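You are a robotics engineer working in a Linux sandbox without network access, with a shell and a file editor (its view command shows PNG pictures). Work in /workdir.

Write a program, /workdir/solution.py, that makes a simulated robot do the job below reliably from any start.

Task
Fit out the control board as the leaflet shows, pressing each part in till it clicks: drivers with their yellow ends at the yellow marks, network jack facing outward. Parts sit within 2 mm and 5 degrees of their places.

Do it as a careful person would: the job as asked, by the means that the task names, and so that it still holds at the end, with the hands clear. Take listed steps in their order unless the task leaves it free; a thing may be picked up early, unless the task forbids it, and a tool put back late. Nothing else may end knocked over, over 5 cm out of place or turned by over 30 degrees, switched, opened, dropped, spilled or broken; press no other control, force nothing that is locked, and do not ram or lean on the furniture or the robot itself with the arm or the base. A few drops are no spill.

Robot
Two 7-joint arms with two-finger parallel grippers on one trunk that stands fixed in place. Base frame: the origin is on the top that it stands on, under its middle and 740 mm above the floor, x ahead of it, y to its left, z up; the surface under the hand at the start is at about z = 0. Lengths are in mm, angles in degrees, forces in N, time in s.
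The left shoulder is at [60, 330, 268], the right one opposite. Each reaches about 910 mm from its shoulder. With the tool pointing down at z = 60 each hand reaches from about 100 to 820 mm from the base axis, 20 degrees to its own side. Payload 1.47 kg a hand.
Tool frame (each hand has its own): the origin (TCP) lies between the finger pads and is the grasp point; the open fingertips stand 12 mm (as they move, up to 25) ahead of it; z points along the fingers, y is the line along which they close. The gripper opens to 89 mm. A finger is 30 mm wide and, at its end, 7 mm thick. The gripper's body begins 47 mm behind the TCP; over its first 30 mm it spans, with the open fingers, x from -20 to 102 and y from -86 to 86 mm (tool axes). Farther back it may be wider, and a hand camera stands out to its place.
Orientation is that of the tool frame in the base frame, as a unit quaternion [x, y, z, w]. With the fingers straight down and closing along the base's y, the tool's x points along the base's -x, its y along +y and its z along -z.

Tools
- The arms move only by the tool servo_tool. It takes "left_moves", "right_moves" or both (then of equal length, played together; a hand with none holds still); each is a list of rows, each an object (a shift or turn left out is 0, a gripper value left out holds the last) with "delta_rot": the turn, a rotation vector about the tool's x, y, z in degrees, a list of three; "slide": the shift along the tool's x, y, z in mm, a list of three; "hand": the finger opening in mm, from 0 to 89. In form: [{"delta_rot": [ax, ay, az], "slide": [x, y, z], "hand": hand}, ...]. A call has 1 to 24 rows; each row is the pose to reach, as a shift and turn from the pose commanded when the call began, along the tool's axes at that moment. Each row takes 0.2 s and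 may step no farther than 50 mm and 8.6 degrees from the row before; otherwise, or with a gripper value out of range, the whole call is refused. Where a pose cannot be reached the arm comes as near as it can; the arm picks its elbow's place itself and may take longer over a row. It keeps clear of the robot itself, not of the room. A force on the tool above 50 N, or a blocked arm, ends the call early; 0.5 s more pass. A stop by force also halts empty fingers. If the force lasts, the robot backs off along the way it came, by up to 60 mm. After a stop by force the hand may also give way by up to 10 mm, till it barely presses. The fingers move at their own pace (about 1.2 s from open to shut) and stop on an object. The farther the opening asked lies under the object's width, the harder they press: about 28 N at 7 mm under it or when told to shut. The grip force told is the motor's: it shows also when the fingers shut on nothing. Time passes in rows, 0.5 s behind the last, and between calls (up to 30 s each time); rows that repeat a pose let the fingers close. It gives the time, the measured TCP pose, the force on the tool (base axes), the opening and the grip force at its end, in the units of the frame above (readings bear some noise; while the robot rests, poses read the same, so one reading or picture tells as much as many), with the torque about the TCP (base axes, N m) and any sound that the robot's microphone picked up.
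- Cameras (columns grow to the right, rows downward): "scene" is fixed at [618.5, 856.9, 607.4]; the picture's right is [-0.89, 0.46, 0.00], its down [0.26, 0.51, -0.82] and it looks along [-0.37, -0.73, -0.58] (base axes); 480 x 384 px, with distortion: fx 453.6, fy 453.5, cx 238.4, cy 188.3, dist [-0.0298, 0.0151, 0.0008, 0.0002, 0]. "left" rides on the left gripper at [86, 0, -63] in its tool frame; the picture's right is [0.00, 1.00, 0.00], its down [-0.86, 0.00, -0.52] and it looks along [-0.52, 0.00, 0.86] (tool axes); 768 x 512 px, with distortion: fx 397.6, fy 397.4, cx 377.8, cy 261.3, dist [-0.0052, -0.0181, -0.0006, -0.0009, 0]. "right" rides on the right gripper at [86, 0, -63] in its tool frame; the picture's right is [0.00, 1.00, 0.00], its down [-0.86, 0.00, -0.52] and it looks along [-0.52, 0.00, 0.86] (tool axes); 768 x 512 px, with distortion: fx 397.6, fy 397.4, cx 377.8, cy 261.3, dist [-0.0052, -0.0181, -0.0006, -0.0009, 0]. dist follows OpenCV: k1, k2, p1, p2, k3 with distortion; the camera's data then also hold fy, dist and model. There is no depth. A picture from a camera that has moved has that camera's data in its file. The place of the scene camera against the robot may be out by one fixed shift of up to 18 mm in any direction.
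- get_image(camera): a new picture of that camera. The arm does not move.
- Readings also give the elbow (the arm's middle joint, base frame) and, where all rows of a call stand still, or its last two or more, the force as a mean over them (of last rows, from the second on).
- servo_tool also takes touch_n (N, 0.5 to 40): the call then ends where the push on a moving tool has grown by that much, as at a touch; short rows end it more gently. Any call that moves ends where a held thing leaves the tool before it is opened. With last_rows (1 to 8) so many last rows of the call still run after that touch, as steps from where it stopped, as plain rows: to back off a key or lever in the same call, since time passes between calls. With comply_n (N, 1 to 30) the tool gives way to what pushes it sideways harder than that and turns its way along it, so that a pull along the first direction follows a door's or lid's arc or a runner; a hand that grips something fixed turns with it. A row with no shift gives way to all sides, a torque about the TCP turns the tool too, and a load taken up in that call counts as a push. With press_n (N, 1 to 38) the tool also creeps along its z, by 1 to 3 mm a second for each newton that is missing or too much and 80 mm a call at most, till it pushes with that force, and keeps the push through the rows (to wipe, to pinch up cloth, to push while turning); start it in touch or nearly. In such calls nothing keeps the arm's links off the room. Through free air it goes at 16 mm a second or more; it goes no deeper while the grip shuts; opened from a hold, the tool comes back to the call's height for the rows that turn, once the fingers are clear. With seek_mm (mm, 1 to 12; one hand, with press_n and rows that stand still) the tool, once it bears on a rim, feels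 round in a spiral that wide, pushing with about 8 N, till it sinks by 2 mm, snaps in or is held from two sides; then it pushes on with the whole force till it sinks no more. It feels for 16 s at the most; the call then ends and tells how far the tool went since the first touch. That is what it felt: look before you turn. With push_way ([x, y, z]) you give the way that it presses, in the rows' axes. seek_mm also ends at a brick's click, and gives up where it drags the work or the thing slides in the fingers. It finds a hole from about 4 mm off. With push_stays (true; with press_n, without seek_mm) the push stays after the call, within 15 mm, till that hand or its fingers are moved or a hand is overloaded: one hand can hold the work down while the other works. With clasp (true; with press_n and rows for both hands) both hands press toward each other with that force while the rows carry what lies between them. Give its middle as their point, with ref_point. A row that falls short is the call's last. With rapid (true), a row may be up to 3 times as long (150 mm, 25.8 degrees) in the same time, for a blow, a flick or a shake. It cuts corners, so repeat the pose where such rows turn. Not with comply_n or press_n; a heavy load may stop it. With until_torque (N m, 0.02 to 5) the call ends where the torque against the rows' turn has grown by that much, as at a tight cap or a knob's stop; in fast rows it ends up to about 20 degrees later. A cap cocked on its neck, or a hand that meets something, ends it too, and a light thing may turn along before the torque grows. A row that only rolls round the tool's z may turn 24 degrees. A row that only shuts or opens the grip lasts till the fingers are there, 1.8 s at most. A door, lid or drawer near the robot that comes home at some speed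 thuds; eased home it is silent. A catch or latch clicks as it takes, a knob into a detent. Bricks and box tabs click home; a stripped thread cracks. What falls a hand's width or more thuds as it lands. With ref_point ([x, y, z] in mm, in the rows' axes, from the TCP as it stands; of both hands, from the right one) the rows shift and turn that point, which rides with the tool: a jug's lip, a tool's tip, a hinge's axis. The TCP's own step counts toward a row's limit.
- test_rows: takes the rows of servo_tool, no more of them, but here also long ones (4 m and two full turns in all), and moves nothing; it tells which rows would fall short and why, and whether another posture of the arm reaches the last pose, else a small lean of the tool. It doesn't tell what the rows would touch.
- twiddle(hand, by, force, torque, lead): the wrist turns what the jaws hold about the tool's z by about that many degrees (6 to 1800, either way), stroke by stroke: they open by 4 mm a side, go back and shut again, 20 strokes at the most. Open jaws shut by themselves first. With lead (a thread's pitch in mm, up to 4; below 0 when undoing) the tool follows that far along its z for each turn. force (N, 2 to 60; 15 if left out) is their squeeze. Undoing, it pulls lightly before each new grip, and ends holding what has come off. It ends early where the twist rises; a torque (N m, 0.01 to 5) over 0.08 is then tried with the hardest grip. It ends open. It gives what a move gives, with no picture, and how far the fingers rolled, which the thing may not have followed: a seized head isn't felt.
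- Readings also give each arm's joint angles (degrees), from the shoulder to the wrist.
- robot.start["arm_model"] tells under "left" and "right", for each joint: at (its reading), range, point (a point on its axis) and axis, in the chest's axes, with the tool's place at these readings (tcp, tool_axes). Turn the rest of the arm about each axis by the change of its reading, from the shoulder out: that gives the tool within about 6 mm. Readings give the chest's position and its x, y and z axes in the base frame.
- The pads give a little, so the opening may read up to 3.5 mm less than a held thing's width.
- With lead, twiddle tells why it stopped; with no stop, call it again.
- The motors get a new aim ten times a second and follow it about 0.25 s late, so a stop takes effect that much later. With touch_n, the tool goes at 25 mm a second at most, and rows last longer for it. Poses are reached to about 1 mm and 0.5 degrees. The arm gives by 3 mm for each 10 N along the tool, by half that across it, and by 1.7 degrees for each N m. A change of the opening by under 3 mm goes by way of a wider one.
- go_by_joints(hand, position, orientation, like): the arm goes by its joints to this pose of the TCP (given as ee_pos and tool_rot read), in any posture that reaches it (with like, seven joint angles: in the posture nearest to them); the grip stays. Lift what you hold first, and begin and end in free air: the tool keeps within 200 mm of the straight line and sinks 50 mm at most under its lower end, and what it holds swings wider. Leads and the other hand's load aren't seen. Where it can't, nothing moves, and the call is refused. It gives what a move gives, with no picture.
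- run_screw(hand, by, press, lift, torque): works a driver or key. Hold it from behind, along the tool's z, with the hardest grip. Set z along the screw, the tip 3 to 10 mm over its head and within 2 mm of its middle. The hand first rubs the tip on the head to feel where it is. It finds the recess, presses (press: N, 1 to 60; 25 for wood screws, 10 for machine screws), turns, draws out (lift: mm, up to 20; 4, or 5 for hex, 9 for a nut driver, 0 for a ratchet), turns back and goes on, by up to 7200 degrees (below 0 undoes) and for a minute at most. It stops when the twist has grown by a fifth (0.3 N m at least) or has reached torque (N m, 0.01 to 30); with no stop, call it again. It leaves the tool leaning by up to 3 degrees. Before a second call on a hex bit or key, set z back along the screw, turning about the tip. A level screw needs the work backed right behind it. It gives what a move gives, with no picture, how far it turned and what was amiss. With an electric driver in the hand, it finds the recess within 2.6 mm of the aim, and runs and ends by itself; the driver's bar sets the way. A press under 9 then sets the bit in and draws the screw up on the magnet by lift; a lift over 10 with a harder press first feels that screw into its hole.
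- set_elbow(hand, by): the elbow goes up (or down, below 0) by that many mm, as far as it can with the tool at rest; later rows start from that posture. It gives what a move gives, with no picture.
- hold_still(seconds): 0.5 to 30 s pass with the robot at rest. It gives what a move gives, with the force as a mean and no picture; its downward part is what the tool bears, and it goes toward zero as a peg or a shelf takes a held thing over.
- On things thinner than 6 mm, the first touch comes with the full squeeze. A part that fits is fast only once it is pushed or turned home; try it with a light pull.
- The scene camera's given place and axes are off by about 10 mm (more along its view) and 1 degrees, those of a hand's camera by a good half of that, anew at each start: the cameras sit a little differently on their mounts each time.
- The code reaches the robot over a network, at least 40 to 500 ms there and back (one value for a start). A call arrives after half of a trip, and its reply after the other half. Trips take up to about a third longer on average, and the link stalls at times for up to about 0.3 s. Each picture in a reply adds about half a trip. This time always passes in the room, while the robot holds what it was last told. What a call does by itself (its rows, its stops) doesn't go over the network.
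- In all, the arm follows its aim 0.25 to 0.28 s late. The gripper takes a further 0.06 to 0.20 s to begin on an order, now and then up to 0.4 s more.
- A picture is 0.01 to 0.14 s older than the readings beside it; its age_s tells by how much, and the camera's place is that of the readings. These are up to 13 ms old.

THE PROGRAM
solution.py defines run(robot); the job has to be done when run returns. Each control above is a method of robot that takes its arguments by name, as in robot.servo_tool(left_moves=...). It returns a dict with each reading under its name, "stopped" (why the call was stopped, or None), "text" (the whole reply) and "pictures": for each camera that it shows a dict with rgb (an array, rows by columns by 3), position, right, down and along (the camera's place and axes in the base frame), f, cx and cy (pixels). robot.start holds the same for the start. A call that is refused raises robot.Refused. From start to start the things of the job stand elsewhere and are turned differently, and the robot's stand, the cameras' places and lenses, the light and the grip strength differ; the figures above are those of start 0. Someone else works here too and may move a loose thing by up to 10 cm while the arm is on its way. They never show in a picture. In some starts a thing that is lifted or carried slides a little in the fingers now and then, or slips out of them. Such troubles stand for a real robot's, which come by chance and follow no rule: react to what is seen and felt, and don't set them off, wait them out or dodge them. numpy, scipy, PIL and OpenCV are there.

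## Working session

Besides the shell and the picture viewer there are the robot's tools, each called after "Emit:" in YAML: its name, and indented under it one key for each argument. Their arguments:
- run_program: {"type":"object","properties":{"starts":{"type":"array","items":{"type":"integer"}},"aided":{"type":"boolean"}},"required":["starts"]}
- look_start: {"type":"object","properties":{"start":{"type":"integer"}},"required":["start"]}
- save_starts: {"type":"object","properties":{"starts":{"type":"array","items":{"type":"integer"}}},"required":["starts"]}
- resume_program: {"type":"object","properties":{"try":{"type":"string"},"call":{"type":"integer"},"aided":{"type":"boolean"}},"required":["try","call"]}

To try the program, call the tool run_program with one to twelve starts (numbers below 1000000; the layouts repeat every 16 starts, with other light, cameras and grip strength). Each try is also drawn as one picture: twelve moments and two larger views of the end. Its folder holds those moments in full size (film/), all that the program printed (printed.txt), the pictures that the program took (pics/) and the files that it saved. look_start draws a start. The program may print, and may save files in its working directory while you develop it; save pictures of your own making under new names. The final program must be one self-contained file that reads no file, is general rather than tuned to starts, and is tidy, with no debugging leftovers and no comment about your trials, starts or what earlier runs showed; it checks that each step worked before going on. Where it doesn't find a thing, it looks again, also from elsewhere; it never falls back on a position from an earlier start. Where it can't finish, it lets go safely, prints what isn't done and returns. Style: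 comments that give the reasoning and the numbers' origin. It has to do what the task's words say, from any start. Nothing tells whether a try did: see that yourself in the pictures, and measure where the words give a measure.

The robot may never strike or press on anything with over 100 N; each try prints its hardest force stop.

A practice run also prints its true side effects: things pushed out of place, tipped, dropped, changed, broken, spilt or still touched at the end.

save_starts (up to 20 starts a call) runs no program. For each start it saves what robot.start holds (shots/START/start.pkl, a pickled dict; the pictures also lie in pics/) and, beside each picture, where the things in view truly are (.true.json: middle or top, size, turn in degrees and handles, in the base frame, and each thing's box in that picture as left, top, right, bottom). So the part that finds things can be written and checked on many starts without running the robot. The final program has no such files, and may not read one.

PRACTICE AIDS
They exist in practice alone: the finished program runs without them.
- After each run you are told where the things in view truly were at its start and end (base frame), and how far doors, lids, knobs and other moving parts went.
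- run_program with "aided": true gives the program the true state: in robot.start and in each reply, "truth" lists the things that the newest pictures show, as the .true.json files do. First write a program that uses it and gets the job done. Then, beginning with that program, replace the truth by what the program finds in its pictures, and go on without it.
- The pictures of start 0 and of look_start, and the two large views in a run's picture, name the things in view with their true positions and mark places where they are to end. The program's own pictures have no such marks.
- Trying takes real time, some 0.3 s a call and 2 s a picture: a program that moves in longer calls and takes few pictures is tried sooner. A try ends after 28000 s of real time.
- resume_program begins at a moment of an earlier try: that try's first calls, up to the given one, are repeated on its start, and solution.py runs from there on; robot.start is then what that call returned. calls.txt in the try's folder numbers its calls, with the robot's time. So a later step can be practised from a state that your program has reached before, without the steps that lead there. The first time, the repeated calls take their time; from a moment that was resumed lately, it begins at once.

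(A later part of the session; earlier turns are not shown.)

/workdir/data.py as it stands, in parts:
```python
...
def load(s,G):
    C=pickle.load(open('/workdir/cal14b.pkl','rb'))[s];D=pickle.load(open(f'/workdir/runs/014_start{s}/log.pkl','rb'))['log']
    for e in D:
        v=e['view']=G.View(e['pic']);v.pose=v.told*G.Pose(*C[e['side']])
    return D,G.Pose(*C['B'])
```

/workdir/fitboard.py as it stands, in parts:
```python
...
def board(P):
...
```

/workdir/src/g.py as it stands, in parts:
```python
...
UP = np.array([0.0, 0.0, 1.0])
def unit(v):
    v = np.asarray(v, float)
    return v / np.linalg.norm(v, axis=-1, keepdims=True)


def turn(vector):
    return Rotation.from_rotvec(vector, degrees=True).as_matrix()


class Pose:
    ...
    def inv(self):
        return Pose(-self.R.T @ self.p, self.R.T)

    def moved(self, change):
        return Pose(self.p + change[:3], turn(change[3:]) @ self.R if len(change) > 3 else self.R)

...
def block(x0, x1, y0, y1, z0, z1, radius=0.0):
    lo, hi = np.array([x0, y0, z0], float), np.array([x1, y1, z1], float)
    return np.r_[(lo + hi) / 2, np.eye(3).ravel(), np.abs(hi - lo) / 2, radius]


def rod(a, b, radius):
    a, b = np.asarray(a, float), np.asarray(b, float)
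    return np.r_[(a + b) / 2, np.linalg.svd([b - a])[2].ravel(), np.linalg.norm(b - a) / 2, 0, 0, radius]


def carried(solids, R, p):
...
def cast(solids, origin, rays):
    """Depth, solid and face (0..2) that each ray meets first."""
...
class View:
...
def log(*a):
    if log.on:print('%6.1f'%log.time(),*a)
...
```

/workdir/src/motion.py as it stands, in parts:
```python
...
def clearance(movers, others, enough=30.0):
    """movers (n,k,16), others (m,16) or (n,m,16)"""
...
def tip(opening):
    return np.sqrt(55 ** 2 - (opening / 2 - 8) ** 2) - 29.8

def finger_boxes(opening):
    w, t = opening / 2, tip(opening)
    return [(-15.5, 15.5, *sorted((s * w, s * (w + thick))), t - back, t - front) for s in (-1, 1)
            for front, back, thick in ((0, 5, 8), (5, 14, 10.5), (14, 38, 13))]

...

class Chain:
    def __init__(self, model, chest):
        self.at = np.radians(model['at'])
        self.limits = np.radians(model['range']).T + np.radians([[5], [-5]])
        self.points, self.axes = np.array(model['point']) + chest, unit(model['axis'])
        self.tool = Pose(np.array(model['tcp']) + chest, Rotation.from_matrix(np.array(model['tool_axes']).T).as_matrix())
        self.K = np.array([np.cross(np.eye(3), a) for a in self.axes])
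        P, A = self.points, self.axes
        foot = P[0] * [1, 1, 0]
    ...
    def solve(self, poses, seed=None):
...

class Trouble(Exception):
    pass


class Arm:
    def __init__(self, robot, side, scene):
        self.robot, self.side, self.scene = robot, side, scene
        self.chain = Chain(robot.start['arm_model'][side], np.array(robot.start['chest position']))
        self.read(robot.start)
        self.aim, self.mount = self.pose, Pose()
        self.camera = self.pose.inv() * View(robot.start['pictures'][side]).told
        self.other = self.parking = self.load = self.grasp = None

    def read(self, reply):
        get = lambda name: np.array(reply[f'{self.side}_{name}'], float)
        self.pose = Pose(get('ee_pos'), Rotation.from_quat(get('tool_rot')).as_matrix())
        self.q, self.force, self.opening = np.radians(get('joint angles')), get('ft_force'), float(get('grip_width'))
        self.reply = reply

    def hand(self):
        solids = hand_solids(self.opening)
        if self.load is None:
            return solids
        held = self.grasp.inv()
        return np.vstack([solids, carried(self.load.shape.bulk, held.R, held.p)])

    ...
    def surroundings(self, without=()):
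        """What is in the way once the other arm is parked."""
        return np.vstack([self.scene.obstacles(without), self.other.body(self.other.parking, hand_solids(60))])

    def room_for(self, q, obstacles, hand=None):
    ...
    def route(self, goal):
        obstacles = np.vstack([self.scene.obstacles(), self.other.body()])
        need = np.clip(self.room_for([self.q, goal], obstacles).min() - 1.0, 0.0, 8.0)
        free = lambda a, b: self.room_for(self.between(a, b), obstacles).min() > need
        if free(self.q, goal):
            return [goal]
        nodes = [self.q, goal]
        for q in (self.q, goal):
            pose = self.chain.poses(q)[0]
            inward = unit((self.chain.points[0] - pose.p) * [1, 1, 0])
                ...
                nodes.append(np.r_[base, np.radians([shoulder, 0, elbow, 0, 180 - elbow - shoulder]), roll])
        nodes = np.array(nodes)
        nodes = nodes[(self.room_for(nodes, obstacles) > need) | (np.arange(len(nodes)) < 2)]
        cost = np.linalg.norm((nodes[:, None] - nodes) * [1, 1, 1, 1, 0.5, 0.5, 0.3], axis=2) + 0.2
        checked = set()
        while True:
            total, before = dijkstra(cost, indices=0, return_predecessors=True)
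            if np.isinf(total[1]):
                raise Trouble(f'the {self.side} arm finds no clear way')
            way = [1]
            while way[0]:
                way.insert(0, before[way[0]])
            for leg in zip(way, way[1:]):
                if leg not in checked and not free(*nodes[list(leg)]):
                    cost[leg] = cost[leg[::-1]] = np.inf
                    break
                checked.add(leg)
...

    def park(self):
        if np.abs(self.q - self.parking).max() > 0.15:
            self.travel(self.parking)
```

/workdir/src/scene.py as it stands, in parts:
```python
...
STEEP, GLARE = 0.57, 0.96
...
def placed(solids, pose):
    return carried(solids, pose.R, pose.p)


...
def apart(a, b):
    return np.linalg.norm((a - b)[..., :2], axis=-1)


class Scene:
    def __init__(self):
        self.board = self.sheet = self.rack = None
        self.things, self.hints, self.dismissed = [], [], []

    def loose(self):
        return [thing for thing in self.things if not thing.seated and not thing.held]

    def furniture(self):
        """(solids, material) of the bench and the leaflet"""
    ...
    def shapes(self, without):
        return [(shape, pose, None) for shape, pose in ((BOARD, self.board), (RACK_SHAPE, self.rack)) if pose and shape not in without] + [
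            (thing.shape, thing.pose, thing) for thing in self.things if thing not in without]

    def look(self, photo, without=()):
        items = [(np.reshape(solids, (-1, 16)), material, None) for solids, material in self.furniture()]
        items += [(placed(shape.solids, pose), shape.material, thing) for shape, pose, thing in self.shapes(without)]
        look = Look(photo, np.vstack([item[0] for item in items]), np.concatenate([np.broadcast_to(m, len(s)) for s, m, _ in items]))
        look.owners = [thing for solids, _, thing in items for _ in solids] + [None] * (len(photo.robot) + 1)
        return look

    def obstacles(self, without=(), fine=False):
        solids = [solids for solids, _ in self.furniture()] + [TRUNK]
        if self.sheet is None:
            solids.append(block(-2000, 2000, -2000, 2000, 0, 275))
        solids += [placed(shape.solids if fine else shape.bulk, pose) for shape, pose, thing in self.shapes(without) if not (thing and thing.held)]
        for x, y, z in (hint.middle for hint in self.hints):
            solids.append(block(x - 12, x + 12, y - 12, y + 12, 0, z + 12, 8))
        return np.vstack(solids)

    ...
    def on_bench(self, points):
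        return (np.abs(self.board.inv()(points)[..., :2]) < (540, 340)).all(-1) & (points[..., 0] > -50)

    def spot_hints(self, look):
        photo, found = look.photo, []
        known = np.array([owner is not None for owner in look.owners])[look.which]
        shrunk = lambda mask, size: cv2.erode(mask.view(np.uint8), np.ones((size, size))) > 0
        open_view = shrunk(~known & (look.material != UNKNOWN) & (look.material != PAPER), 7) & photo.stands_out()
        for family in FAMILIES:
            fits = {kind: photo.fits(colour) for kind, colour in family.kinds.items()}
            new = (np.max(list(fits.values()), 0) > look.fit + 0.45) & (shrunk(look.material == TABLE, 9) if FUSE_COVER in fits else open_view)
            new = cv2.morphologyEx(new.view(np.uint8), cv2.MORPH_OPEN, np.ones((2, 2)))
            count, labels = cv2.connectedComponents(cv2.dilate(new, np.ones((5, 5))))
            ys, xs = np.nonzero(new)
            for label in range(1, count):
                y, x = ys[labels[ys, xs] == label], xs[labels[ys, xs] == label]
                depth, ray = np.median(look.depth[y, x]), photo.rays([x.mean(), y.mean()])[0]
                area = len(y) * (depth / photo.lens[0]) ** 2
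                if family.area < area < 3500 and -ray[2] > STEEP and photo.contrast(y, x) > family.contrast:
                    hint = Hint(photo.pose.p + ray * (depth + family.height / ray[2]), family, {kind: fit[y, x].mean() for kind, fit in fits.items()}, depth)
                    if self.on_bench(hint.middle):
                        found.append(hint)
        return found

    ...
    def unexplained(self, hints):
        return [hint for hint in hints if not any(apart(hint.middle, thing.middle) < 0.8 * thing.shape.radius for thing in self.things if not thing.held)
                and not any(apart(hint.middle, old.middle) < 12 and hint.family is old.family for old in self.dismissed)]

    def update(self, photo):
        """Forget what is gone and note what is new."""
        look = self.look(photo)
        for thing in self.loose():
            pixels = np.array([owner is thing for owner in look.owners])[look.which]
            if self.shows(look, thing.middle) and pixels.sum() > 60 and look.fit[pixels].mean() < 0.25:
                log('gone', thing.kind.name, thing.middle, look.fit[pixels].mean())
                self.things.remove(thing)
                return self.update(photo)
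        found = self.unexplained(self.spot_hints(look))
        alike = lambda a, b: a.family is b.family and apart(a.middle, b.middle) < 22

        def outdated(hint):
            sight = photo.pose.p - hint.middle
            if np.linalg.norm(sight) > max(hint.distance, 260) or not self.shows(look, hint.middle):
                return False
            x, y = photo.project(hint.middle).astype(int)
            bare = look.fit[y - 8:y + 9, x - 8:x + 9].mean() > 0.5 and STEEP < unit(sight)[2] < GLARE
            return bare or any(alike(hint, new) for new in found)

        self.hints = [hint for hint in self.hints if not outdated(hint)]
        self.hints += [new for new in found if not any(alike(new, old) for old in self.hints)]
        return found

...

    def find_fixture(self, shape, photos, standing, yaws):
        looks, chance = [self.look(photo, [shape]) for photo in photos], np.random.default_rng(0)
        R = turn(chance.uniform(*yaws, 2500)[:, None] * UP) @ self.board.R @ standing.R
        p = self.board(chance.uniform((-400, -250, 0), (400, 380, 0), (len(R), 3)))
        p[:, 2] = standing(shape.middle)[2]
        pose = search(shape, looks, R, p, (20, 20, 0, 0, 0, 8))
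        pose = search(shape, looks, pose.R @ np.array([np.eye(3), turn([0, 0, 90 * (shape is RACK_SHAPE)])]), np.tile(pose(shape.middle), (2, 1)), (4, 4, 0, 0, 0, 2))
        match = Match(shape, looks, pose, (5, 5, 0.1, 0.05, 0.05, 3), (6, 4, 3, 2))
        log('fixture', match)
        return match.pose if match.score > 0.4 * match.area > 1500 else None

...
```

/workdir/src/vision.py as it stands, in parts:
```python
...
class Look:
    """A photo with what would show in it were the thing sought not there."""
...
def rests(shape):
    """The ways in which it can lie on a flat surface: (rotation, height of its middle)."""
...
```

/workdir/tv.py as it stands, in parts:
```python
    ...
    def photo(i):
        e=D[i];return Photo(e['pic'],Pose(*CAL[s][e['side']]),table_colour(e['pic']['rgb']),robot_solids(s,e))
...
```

View /workdir/v/a1.png

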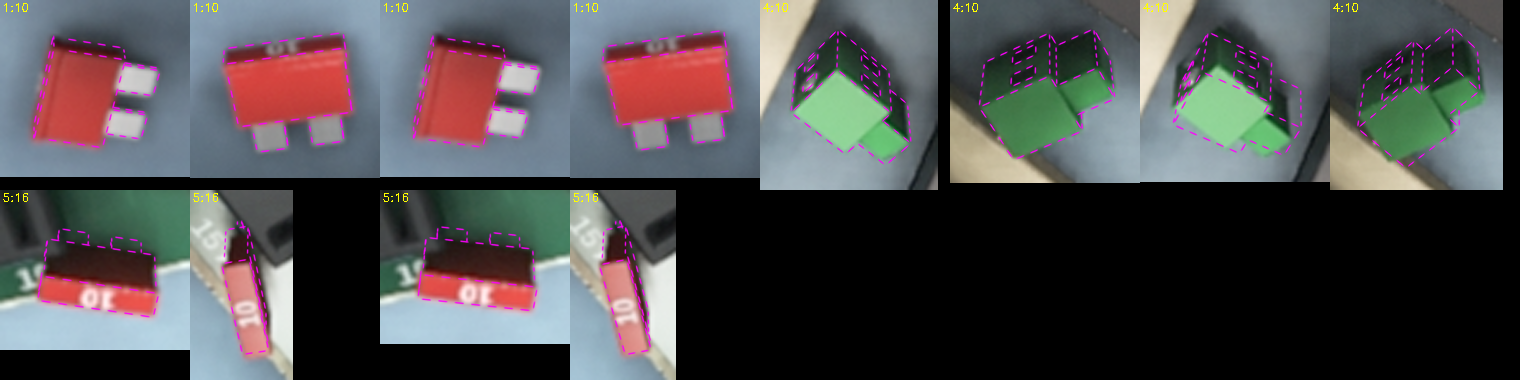

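```bash
cd /workdir; python - <<'E'
s=open('src/motion.py').read()
a=s.index("def finger_boxes");b=s.index("class Chain")
s=s[:a]+'''@cache
def hand_solids(opening, shut=None, margin=0.0):
    inner, outer = (shut or opening) / 2, opening / 2
    t = tip(max(shut or opening, 16))
    fingers = [block(-15 - margin, 15 + margin, s * inner, s * (outer + thick + margin), t - back, t - front)
               for s in (-1, 1) for front, back, thick in ((0, 5, 8), (5, 14, 10.5), (14, 38, 13))]
    links = [rod((0, s * (outer + 12), t - 40), (0, s * (outer + 32), t - 68), 14) for s in (-1, 1)]
    return np.array(fingers + links + [block(-22, 22, -38, 38, -165, -62, 16), block(-55, -33, -20, 20, -125, -80, 3),
                                       block(72, 108, -19, 19, -105, -62, 3), rod((35, 0, -122), (85, 0, -92), 10)])


'''+s[b:]
s=s.replace('''class Trouble(Exception):
    pass
''','''class Trouble(Exception):
    pass


class NoWay(Trouble):
    pass
''').replace("raise Trouble(f'the {self.side} arm finds no clear way')","raise NoWay(f'the {self.side} arm finds no clear way')")
s=s.replace("self.other = self.parking = self.load = self.grasp = None","self.other = self.parking = self.load = self.grasp = self.table = None\n        self.clicked = False")
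s=s.replace('''        self.reply = reply
''','''        self.reply = reply
        if self.load:
            self.load.pose = self.pose * self.grasp.pose.inv()
''')
s=s.replace('''        self.read(robot.start)
        self.aim, self.mount = self.pose, Pose()
        self.camera = self.pose.inv() * View(robot.start['pictures'][side]).told
        self.other = self.parking = self.load = self.grasp = self.table = None
        self.clicked = False
''','''        self.other = self.parking = self.load = self.grasp = self.table = None
        self.read(robot.start)
        self.aim, self.mount = self.pose, Pose()
        self.camera = self.pose.inv() * View(robot.start['pictures'][side]).told
''')
s=s.replace("held = self.grasp.inv()","held = self.grasp.pose.inv()")
s=s.replace("obstacles = np.vstack([self.scene.obstacles(), self.other.body()])","obstacles = np.vstack([self.scene.obstacles(), self.other.body(), block(-2000, 2000, -2000, 2000, 0, 24)])")
open('src/motion.py','w').write(s)

s=open('src/scene.py').read()
s=s.replace("self.things, self.hints, self.dismissed = [], [], []","self.things, self.hints, self.dismissed, self.unseen = [], [], [], np.zeros((0, 3))")
a=s.index("    def look(self");b=s.index("    def obstacles")
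s=s[:a]+'''    def contents(self, without=()):
        """Solids, with the material and the owner of each."""
        items = [(np.reshape(solids, (-1, 16)), material, None) for solids, material in self.furniture()]
        items += [(placed(shape.solids, pose), shape.material, thing) for shape, pose, thing in self.shapes(without)]
        return (np.vstack([solids for solids, _, _ in items]), np.concatenate([np.broadcast_to(m, len(solids)) for solids, m, _ in items]),
                [thing for solids, _, thing in items for _ in solids])

    def look(self, photo, without=()):
        solids, materials, owners = self.contents(without)
        look = Look(photo, solids, materials)
        look.owners = owners + [None] * (len(photo.robot) + 1)
        return look

'''+s[b:]
s=s.replace('''    def spot_hints(self''','''    def cells(self, radius):
        """A grid of points over the bench round the board."""
        steps = np.arange(-radius, radius + 1, 30)
        points = self.board([(u, v, 0) for u in steps for v in steps])
        return points[self.on_bench(points) & (apart(points, self.board.p) < radius)]

    def spot_hints(self''')
s=s.replace('''class Scene:''','''def hidden(points, eye, solids):
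    return cast(solids, eye, unit(points - eye))[0] < np.linalg.norm(points - eye, axis=1) - 2


def in_view(points, camera, solids):
    x, y, z = camera.inv()(points).T
    steepness = unit(camera.p - points)[:, 2]
    good = (np.abs(x) < 0.85 * z) & (np.abs(y) < 0.55 * z) & (steepness > STEEP + 0.05) & (steepness < GLARE)
    good[good] = ~hidden(points[good], camera.p, solids)
    return good


class Scene:''')
s=s.replace('''        found = self.unexplained(self.spot_hints(look))
''','''        self.unseen = self.unseen[~in_view(self.unseen, photo.pose, look.solids)]
        found = self.unexplained(self.spot_hints(look))
''')
s=s.replace('''    def find_fixture(self, shape, photos, standing, yaws):
        looks, chance = [self.look(photo, [shape]) for photo in photos], np.random.default_rng(0)''','''    def find_fixture(self, shape, photos, standing, yaws):
        looks, chance = [self.look(photo, [shape]) for photo in photos], np.random.default_rng(0)''')
open('src/scene.py','w').write(s)
E
cat > src/plan.py <<'E'
from scene import *

Grasp = namedtuple('Grasp', 'pose width area lever')
Hold = namedtuple('Hold', 'cost arm grasp spare place q')
BACK, LIFT = Pose([0, 0, -55]), 45 * UP
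HALF_TURN = Pose(R=turn([0, 0, 180]))
SPARES = {2.0: 2.0, 3.5: 0.5, 5.0: 0.0}


@cache
def thickness(shape, axis):
    """Points on a 0.5 mm grid across an axis, with the ends of the part along the axis at each."""
    across = np.delete(range(3), axis)
    grid = np.array(list(product(*(np.arange(shape.lo[:, k].min() + 0.25, shape.hi[:, k].max(), 0.5) for k in across))))
    inside = ((grid[:, None] > shape.lo[:, across]) & (grid[:, None] < shape.hi[:, across])).all(2)
    grid, inside = grid[inside.any(1)], inside[inside.any(1)]
    return np.insert(grid, axis, 0, 1), np.where(inside, shape.lo[:, axis], np.inf).min(1), np.where(inside, shape.hi[:, axis], -np.inf).max(1)


def pinch(shape, axis, z, middle, depth):
    """The grasp along an axis with the fingers pointing along z, their tips at that depth."""
    cells, lo, hi = thickness(shape, axis)
    y = np.eye(3)[axis]
    x = np.cross(y, z)
    outside = np.maximum(np.abs(cells @ x - middle) - 15, cells @ z - depth)
    near = outside < 0.6
    if not near.any():
        return None
    low, high = lo[near].min(), hi[near].max()
    touched = cells[(outside < 0) & (lo < low + 0.8) & (hi > high - 0.8)]
    if len(touched) < 40:
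        return None
    origin = middle * x + (low + high) / 2 * y + (depth - tip(max(high - low, 16))) * z
    return Grasp(Pose(origin, np.c_[x, y, z]), round(high - low, 1), len(touched) / 4, np.linalg.norm(touched.mean(0)[:2]))


def grasps(shape, pose):
    """All ways to take hold from above of a part that lies so."""
    down, floor, found = -pose.R[2], pose(shape.corners)[:, 2].min() + 1.0, {}
    for axis, y in enumerate(np.eye(3)):
        if abs(down @ y) > 0.75:
            continue
        steepest = unit(down - (down @ y) * y)
        ways = list(turn(np.arange(-45, 46, 15)[:, None] * y) @ steepest)
        if np.abs(steepest).max() < 0.997:
            ways.append(np.where(np.abs(steepest) == np.abs(steepest).max(), np.sign(steepest), 0))
        for n, z in enumerate(ways):
            x = np.cross(y, z)
            across, along = shape.corners @ x, shape.corners @ z
            middles = [shape.middle @ x] + [end + sign * (share * np.ptp(across) - 15.4) for share in (1 / 3, 1 / 2, 2 / 3)
                                            for end, sign in ((across.min(), 1), (across.max(), -1))]
            for middle, share in product(middles, (1 / 3, 1 / 2, 2 / 3, 1)):
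                lowest = pose(middle * x + shape.middle * y)[2] - 15 * abs(down @ x) - (shape.bulk[12 + axis] + 12) * abs(down @ y)
                depth = min(along.min() + share * np.ptp(along) - 0.4, (lowest - floor) / (down @ z))
                if down @ z > 0.64:
                    found[axis, n, round(middle, 1), round(depth, 1)] = (z, middle, depth)
    return [grasp for grasp in (pinch(shape, key[0], *args) for key, args in found.items()) if grasp]


def either_side(grasps):
    return grasps + [grasp._replace(pose=grasp.pose * HALF_TURN) for grasp in grasps]


def tilt(tool):
    return np.degrees(np.arccos(np.clip(-tool.R[2, 2], -1, 1)))


def strain(q):
    """How awkward postures are: a wrist turned aside or an arm near its full stretch."""
    return 0.3 * np.abs(q[..., 4]) + 3 * np.maximum(np.radians(50) - q[..., 3], 0)


class Planner:
    def __init__(self, scene, arms):
        self.scene, self.arms = scene, arms

    def holds(self, arm, options, without, rating):
        """Of (pose of the part, grasp) pairs, those for which the fingers and the arm have room, best first."""
        tools = [place * grasp.pose for place, grasp in options]
        spares, obstacles = np.zeros(len(tools)), self.scene.obstacles(without, fine=True)
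        todo = np.array([k for k, tool in enumerate(tools) if tilt(tool) < 51], int)
        for spare in SPARES:
            if len(todo):
                fingers = np.array([placed(hand_solids(options[k][1].width + 2 * spare, options[k][1].width, 0.6 * spare - 1)[:6], tools[k]) for k in todo])
                todo = todo[clearance(fingers, obstacles, 2.0) > 0.5]
                spares[todo] = spare
        todo = np.flatnonzero(spares)
        if not len(todo):
            return []
        obstacles, body = arm.surroundings(without), hand_solids(40)[6:]
        q = arm.chain.solve([tools[k] for k in todo])
        room = arm.room_for(q, obstacles, body)
        for away in (lambda tool: tool * BACK, lambda tool: tool.moved(LIFT)):
            todo, q, room = todo[room > 6], q[room > 6], room[room > 6]
            if not len(todo):
                return []
            room = np.minimum(room, arm.room_for(arm.chain.solve([away(tools[k]) for k in todo], q), obstacles, body))
        costs = strain(q) + 10 / np.maximum(room, 1)
        holds = [Hold(cost + SPARES[spares[k]] + rating(options[k][1], tilt(tools[k])), arm, options[k][1], spares[k], options[k][0], posture)
                 for k, posture, cost, gap in zip(todo, q, costs, room) if gap > 6]
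        return sorted(holds, key=lambda hold: hold.cost)

    def picks(self, thing):
        options = [(thing.pose, grasp) for grasp in either_side(grasps(thing.shape, thing.pose))]
        rating = lambda grasp, lean: 40 / grasp.area + 0.025 * lean + 0.02 * abs((grasp.pose.inv()(thing.shape.middle))[0])
        return {arm: self.holds(arm, options, [thing], rating) for arm in self.arms}

    def fittings(self, arm, thing, seat, grasps):
        options = [(seat * way, grasp) for way in thing.kind.turns for grasp in grasps if grasp.area > 35 and tilt(seat * grasp.pose) < 32]
        return self.holds(arm, options, [thing], lambda grasp, lean: 100 / grasp.area + 0.08 * lean + 0.25 * grasp.lever)

    def direct(self, thing, seat, picks):
        plans = []
        for arm, holds in picks.items():
            pick_of = {id(hold.grasp): hold for hold in holds}
            for fitting in self.fittings(arm, thing, seat, [hold.grasp for hold in holds]):
                pick = pick_of[id(fitting.grasp)]
                plans.append((pick.cost + fitting.cost + 0.3 * arm.parked(), pick, None, fitting))
        return min(plans, key=lambda plan: plan[0], default=None)

    def handover(self, thing, seat, picks):
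        pairs, upright = [], either_side([grasp for grasp in grasps(thing.shape, seat) if tilt(seat * grasp.pose) < 1])
        for giver, holds in picks.items():
            for fitting in self.fittings(giver.other, thing, seat, upright):
                others = [hold for hold in holds if hold.grasp.pose.R[:, 2] @ fitting.grasp.pose.R[:, 2] < 0.6]
                if others:
                    fingers, bodies = hand_gaps([hold.grasp for hold in others], fitting.grasp)
                    pairs += [(hold.cost + fitting.cost + 2.5, hold, fitting) for hold, ok in zip(others, (fingers > 0.5) & (bodies > 5)) if ok]
        tried = []
        for cost, pick, fitting in sorted(pairs, key=lambda pair: pair[0]):
            between = pick.grasp.pose.inv() * fitting.grasp.pose
            if len(tried) < 12 and not any(arm is pick.arm and np.abs(between.R - R).max() < 0.1 for arm, R in tried):
                tried.append((pick.arm, between.R))
                meeting = self.meeting(pick, fitting, thing)
                if meeting is not None:
                    return cost, pick, meeting, fitting
        return None

    def meeting(self, pick, fitting, thing):
        """The giver's posture in which the other hand can take the part over."""
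        giver, taker, chance = pick.arm, fitting.arm, np.random.default_rng(0)
        a, b = pick.grasp.pose.R[:, 2], fitting.grasp.pose.R[:, 2]
        toward = unit(taker.chain.points[0] - giver.chain.points[0])
        level = Rotation.align_vectors([-UP, toward], [a + b, a - b])[0].as_matrix()
        spots = self.free_spots(self.scene.board.p, [thing])[:60]
        R = turn(chance.uniform(-70, 70, 700)[:, None] * UP) @ turn(chance.normal(size=(700, 3)) * [12, 12, 0]) @ level
        p = spots[chance.integers(len(spots), size=700)] + chance.uniform(70, 180, 700)[:, None] * UP
        places, obstacles = [Pose(*args) for args in zip(p, R)], self.scene.obstacles([thing])
        qa, qb = (hold.arm.chain.solve([place * hold.grasp.pose for place in places]) for hold in (pick, fitting))
        costs = np.nan_to_num(strain(qa) + strain(qb), nan=np.inf) + p[:, 2] / 150
        for k in np.argsort(costs)[:80]:
            if np.isinf(costs[k]):
                break
            sweeps = [np.vstack([q, hold.arm.chain.solve([places[k] * hold.grasp.pose * BACK], q)]) for hold, q in ((pick, qa[k]), (fitting, qb[k]))]
            if all(arm.room_for(mine, np.vstack([obstacles, arm.other.body(theirs[0], NOTHING)]), hand_solids(40)).min() > 20
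                   for arm, mine, theirs in ((giver, *sweeps), (taker, *sweeps[::-1]))):
                return qa[k]
        return None

    def free_spots(self, near, without):
        """Bare places on the bench, first those that are near and that both arms reach with ease."""
        spots = self.scene.cells(420) * [1, 1, 0]
        spots = spots[clearance(carried(block(-20, 20, -20, 20, 40, 90, 35), np.tile(np.eye(3), (len(spots), 1, 1)), spots), self.scene.obstacles(without)[1:], 5.0) > 0]
        reach = np.array([apart(spots, arm.chain.points[0]) for arm in self.arms])
        return spots[np.argsort(apart(spots, near) + 5 * np.abs(reach - np.clip(reach, 260, 560)).sum(0))]

    def set_downs(self, arm, thing, grasp):
        spots = self.free_spots(thing.middle, [])[:8]
        options = [(Pose(spot + (height + 0.6) * UP, yaw @ R) * Pose(-thing.shape.middle), grasp) for R, height in rests(thing.shape)
                   if tilt(Pose(R=R) * grasp.pose) < 51 for spot in spots for yaw in turn(np.arange(0, 360, 30)[:, None] * UP)]
        holds = self.holds(arm, options, [thing], lambda grasp, lean: 0.03 * lean)
        return sorted(holds, key=lambda hold: hold.cost + 0.2 * apart(spots, hold.place(thing.shape.middle)).argmin())

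    def fitting(self, thing, seat):
        """(pick, meeting or None, fitting), or None if the part cannot be fitted from where it lies."""
        picks = self.picks(thing)
        plan = self.direct(thing, seat, picks)
        if plan is None or plan[0] > 6:
            plan = min(filter(None, (plan, self.handover(thing, seat, picks))), key=lambda plan: plan[0], default=None)
        log('plan', thing.kind.name, plan and (round(plan[0], 1), show(plan[1]), plan[2] is not None and np.degrees(plan[2]).round(), show(plan[3])))
        return plan and plan[1:]

    def shifting(self, thing):
        """(pick, set-down) that takes the part to a free spot, or None."""
        for pick in sorted((hold for holds in self.picks(thing).values() for hold in holds[:6]), key=lambda hold: hold.cost):
            for set_down in self.set_downs(pick.arm, thing, pick.grasp):
                log('shift', thing.kind.name, show(pick), show(set_down))
                return pick, set_down
        return None


def hand_gaps(givers, taker):
    """Room between the two hands on one part: between their fingers, and between all the rest."""
    mine = np.array([placed(hand_solids(grasp.width + 7, grasp.width), grasp.pose) for grasp in givers])
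    theirs = placed(hand_solids(taker.width + 8, taker.width), taker.pose)
    return clearance(mine[:, :6], theirs[:6], 8.0), np.minimum(clearance(mine[:, 6:], theirs, 8.0), clearance(mine[:, :6], theirs[6:], 8.0))


def show(hold):
    g = hold.grasp
    return '%s c%.1f w%.1f a%.0f lev%.1f sp%.1f tilt%.0f tcp%s q%s' % (hold.arm.side[0], hold.cost, g.width, g.area, g.lever, hold.spare, tilt(hold.place * g.pose), g.pose.p.round(1), np.degrees(hold.q).round())
E
python - <<'E'
s=open('/workdir/src/motion.py').read()
s=s.replace('''    def park(self):
        if np.abs(self.q - self.parking).max() > 0.15:
''','''    def parked(self):
        return np.abs(self.q - self.parking).max() < 0.15

    def park(self):
        if not self.parked():
''')
open('/workdir/src/motion.py','w').write(s)
E
cd /workdir; python - <<'E'
import pickle,numpy as np,glob
np.set_printoptions(precision=0,suppress=True,linewidth=190)
for s in range(16):
    S=pickle.load(open(f'shots/{s}/start.pkl','rb'));print(s,*(np.array(S[k]) for k in('left_ee_pos','right_ee_pos','left_joint angles','right_joint angles','chest position')))
print(S['text'][:300])
E
cat lay.py
```

```text
0 [421. 483. 274.] [457.  70. 264.] [-29. -16.   5. 126.   2.  70. 156.] [  32.   18.   16.   89.   -5.   74. -132.] [ -0.   0. 268.]
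1 [379. 517. 322.] [388.  50. 320.] [-57. -23.  22. 122.   8.  79. 142.] [  44.    5.    6.   96.   -0.   79. -130.] [ -0.  -0. 268.]
2 [351. 536. 353.] [457.  76. 258.] [-55. -24.  15. 119.   6.  84. 138.] [  42.   18.    5.   89.   -2.   73. -133.] [ -0.  -0. 268.]
3 [397. 510. 270.] [463.  11. 274.] [-53. -20.  22. 128.   8.  70. 145.] [  32.   10.   10.   97.   -2.   73. -138.] [ -0.  -0. 268.]
4 [352. 461. 350.] [455.  84. 282.] [-41. -31.  12. 125.   6.  86. 149.] [  42.   19.    5.   84.   -2.   77. -133.] [ -0.  -0. 268.]
5 [421. 483. 280.] [507.  -2. 261.] [-45. -18.  20. 125.   6.  72. 152.] [  17.   17.   23.   92.   -7.   73. -139.] [ -0.   0. 268.]
6 [351. 536. 351.] [388.  53. 293.] [-38. -24.   2. 120.   1.  84. 144.] [  45.    5.    4.  100.   -0.   75. -130.] [ -0.  -0. 268.]
7 [360. 530. 328.] [390.  40. 284.] [-56. -24.  18. 123.   7.  80. 139.] [  43.    3.    5.  104.   -0.   73. -132.] [  0.   0. 268.]
8 [333. 492. 353.] [387.  61. 283.] [-35. -31.   3. 125.   2.  86. 147.] [  46.    6.    5.  101.   -1.   73. -130.] [ -0.   0. 268.]
9 [376. 526. 261.] [463.  10. 330.] [-54. -21.  20. 131.   8.  69. 142.] [  30.   10.   12.   88.   -2.   82. -138.] [ -0.   0. 268.]
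10 [323. 457. 291.] [462.  35. 341.] [-54. -40.  21. 139.  14.  80. 140.] [  38.   13.    6.   82.   -1.   85. -137.] [  0.   0. 268.]
11 [456. 405. 284.] [386. -68. 332.] [-54. -19.  38. 123.  12.  73. 159.] [  39.  -12.   -0.  112.    0.   79. -141.] [  0.  -0. 268.]
12 [386. 512. 317.] [462.  27. 255.] [-62. -24.  27. 123.  11.  79. 141.] [  34.   12.    8.   97.   -2.   70. -137.] [ -0.   0. 268.]
13 [344. 310. 353.] [453. -94. 258.] [  76.  -59.  -38.  126.  -33.  104. -134.] [  26.   -3.    5.  116.    0.   68. -149.] [ -0.   0. 268.]
14 [442. 464. 268.] [385.  73. 345.] [-27. -14.   7. 125.   2.  69. 159.] [  46.    8.    6.   88.   -1.   84. -128.] [ -0.   0. 268.]
15 [365. 495. 350.] [390.  43. 288.] [-41. -26.  10. 121.   4.  84. 147.] [  44.    4.    5.  103.   -0.   74. -131.] [ -0.   0. 268.]
time: 0.0
left_ee_pos: [364.8, 494.7, 349.8]
left_tool_rot: [0.0, 1.0, 0.0, 0.0]
left_ft_force: [-0.2, 0.8, 0.3]
left_wrist_torque: [-0.01, 0.02, 0.02]
left_grip_width: 88.6
left_grasp_force: 0.1
left_joint angles: [-40.8, -25.8, 9.5, 121.3, 4.2, 84.2, 147.3]
left_elbow: [6.3, 269.1, 554.3]
right_ee
import pickle,json,glob,numpy as np
def layout(s):
    T=[]
    def note(L):
        for t in L or []:
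            if not any(u['name']==t['name'] and np.linalg.norm(np.subtract(u['centre'],t['centre']))<20 for u in T):T.append(t)
    for f in glob.glob(f'shots/{s}/**/*.true.json',recursive=True):
        j=json.load(open(f));note(j if isinstance(j,list) else j.get('things'))
    try:
        for l in pickle.load(open(f'runs/014_start{s}/log.pkl','rb'))['log']:note(l['truth'])
    except FileNotFoundError:pass
    return sorted(T,key=lambda t:t['name'])
if __name__=='__main__':
  for s in range(16):
    print(s,'; '.join('%s(%d,%d,%d) y%d%s'%(''.join(w[0] for w in t['name'].split())+t['name'].split()[-1][1:3],*t['centre'],t['yaw'],' T%d z%s'%(t['tilt'],t['foot_top_z']) if t['tilt'] or t['foot_top_z'][0]>1 else '') for t in layout(s)))
```

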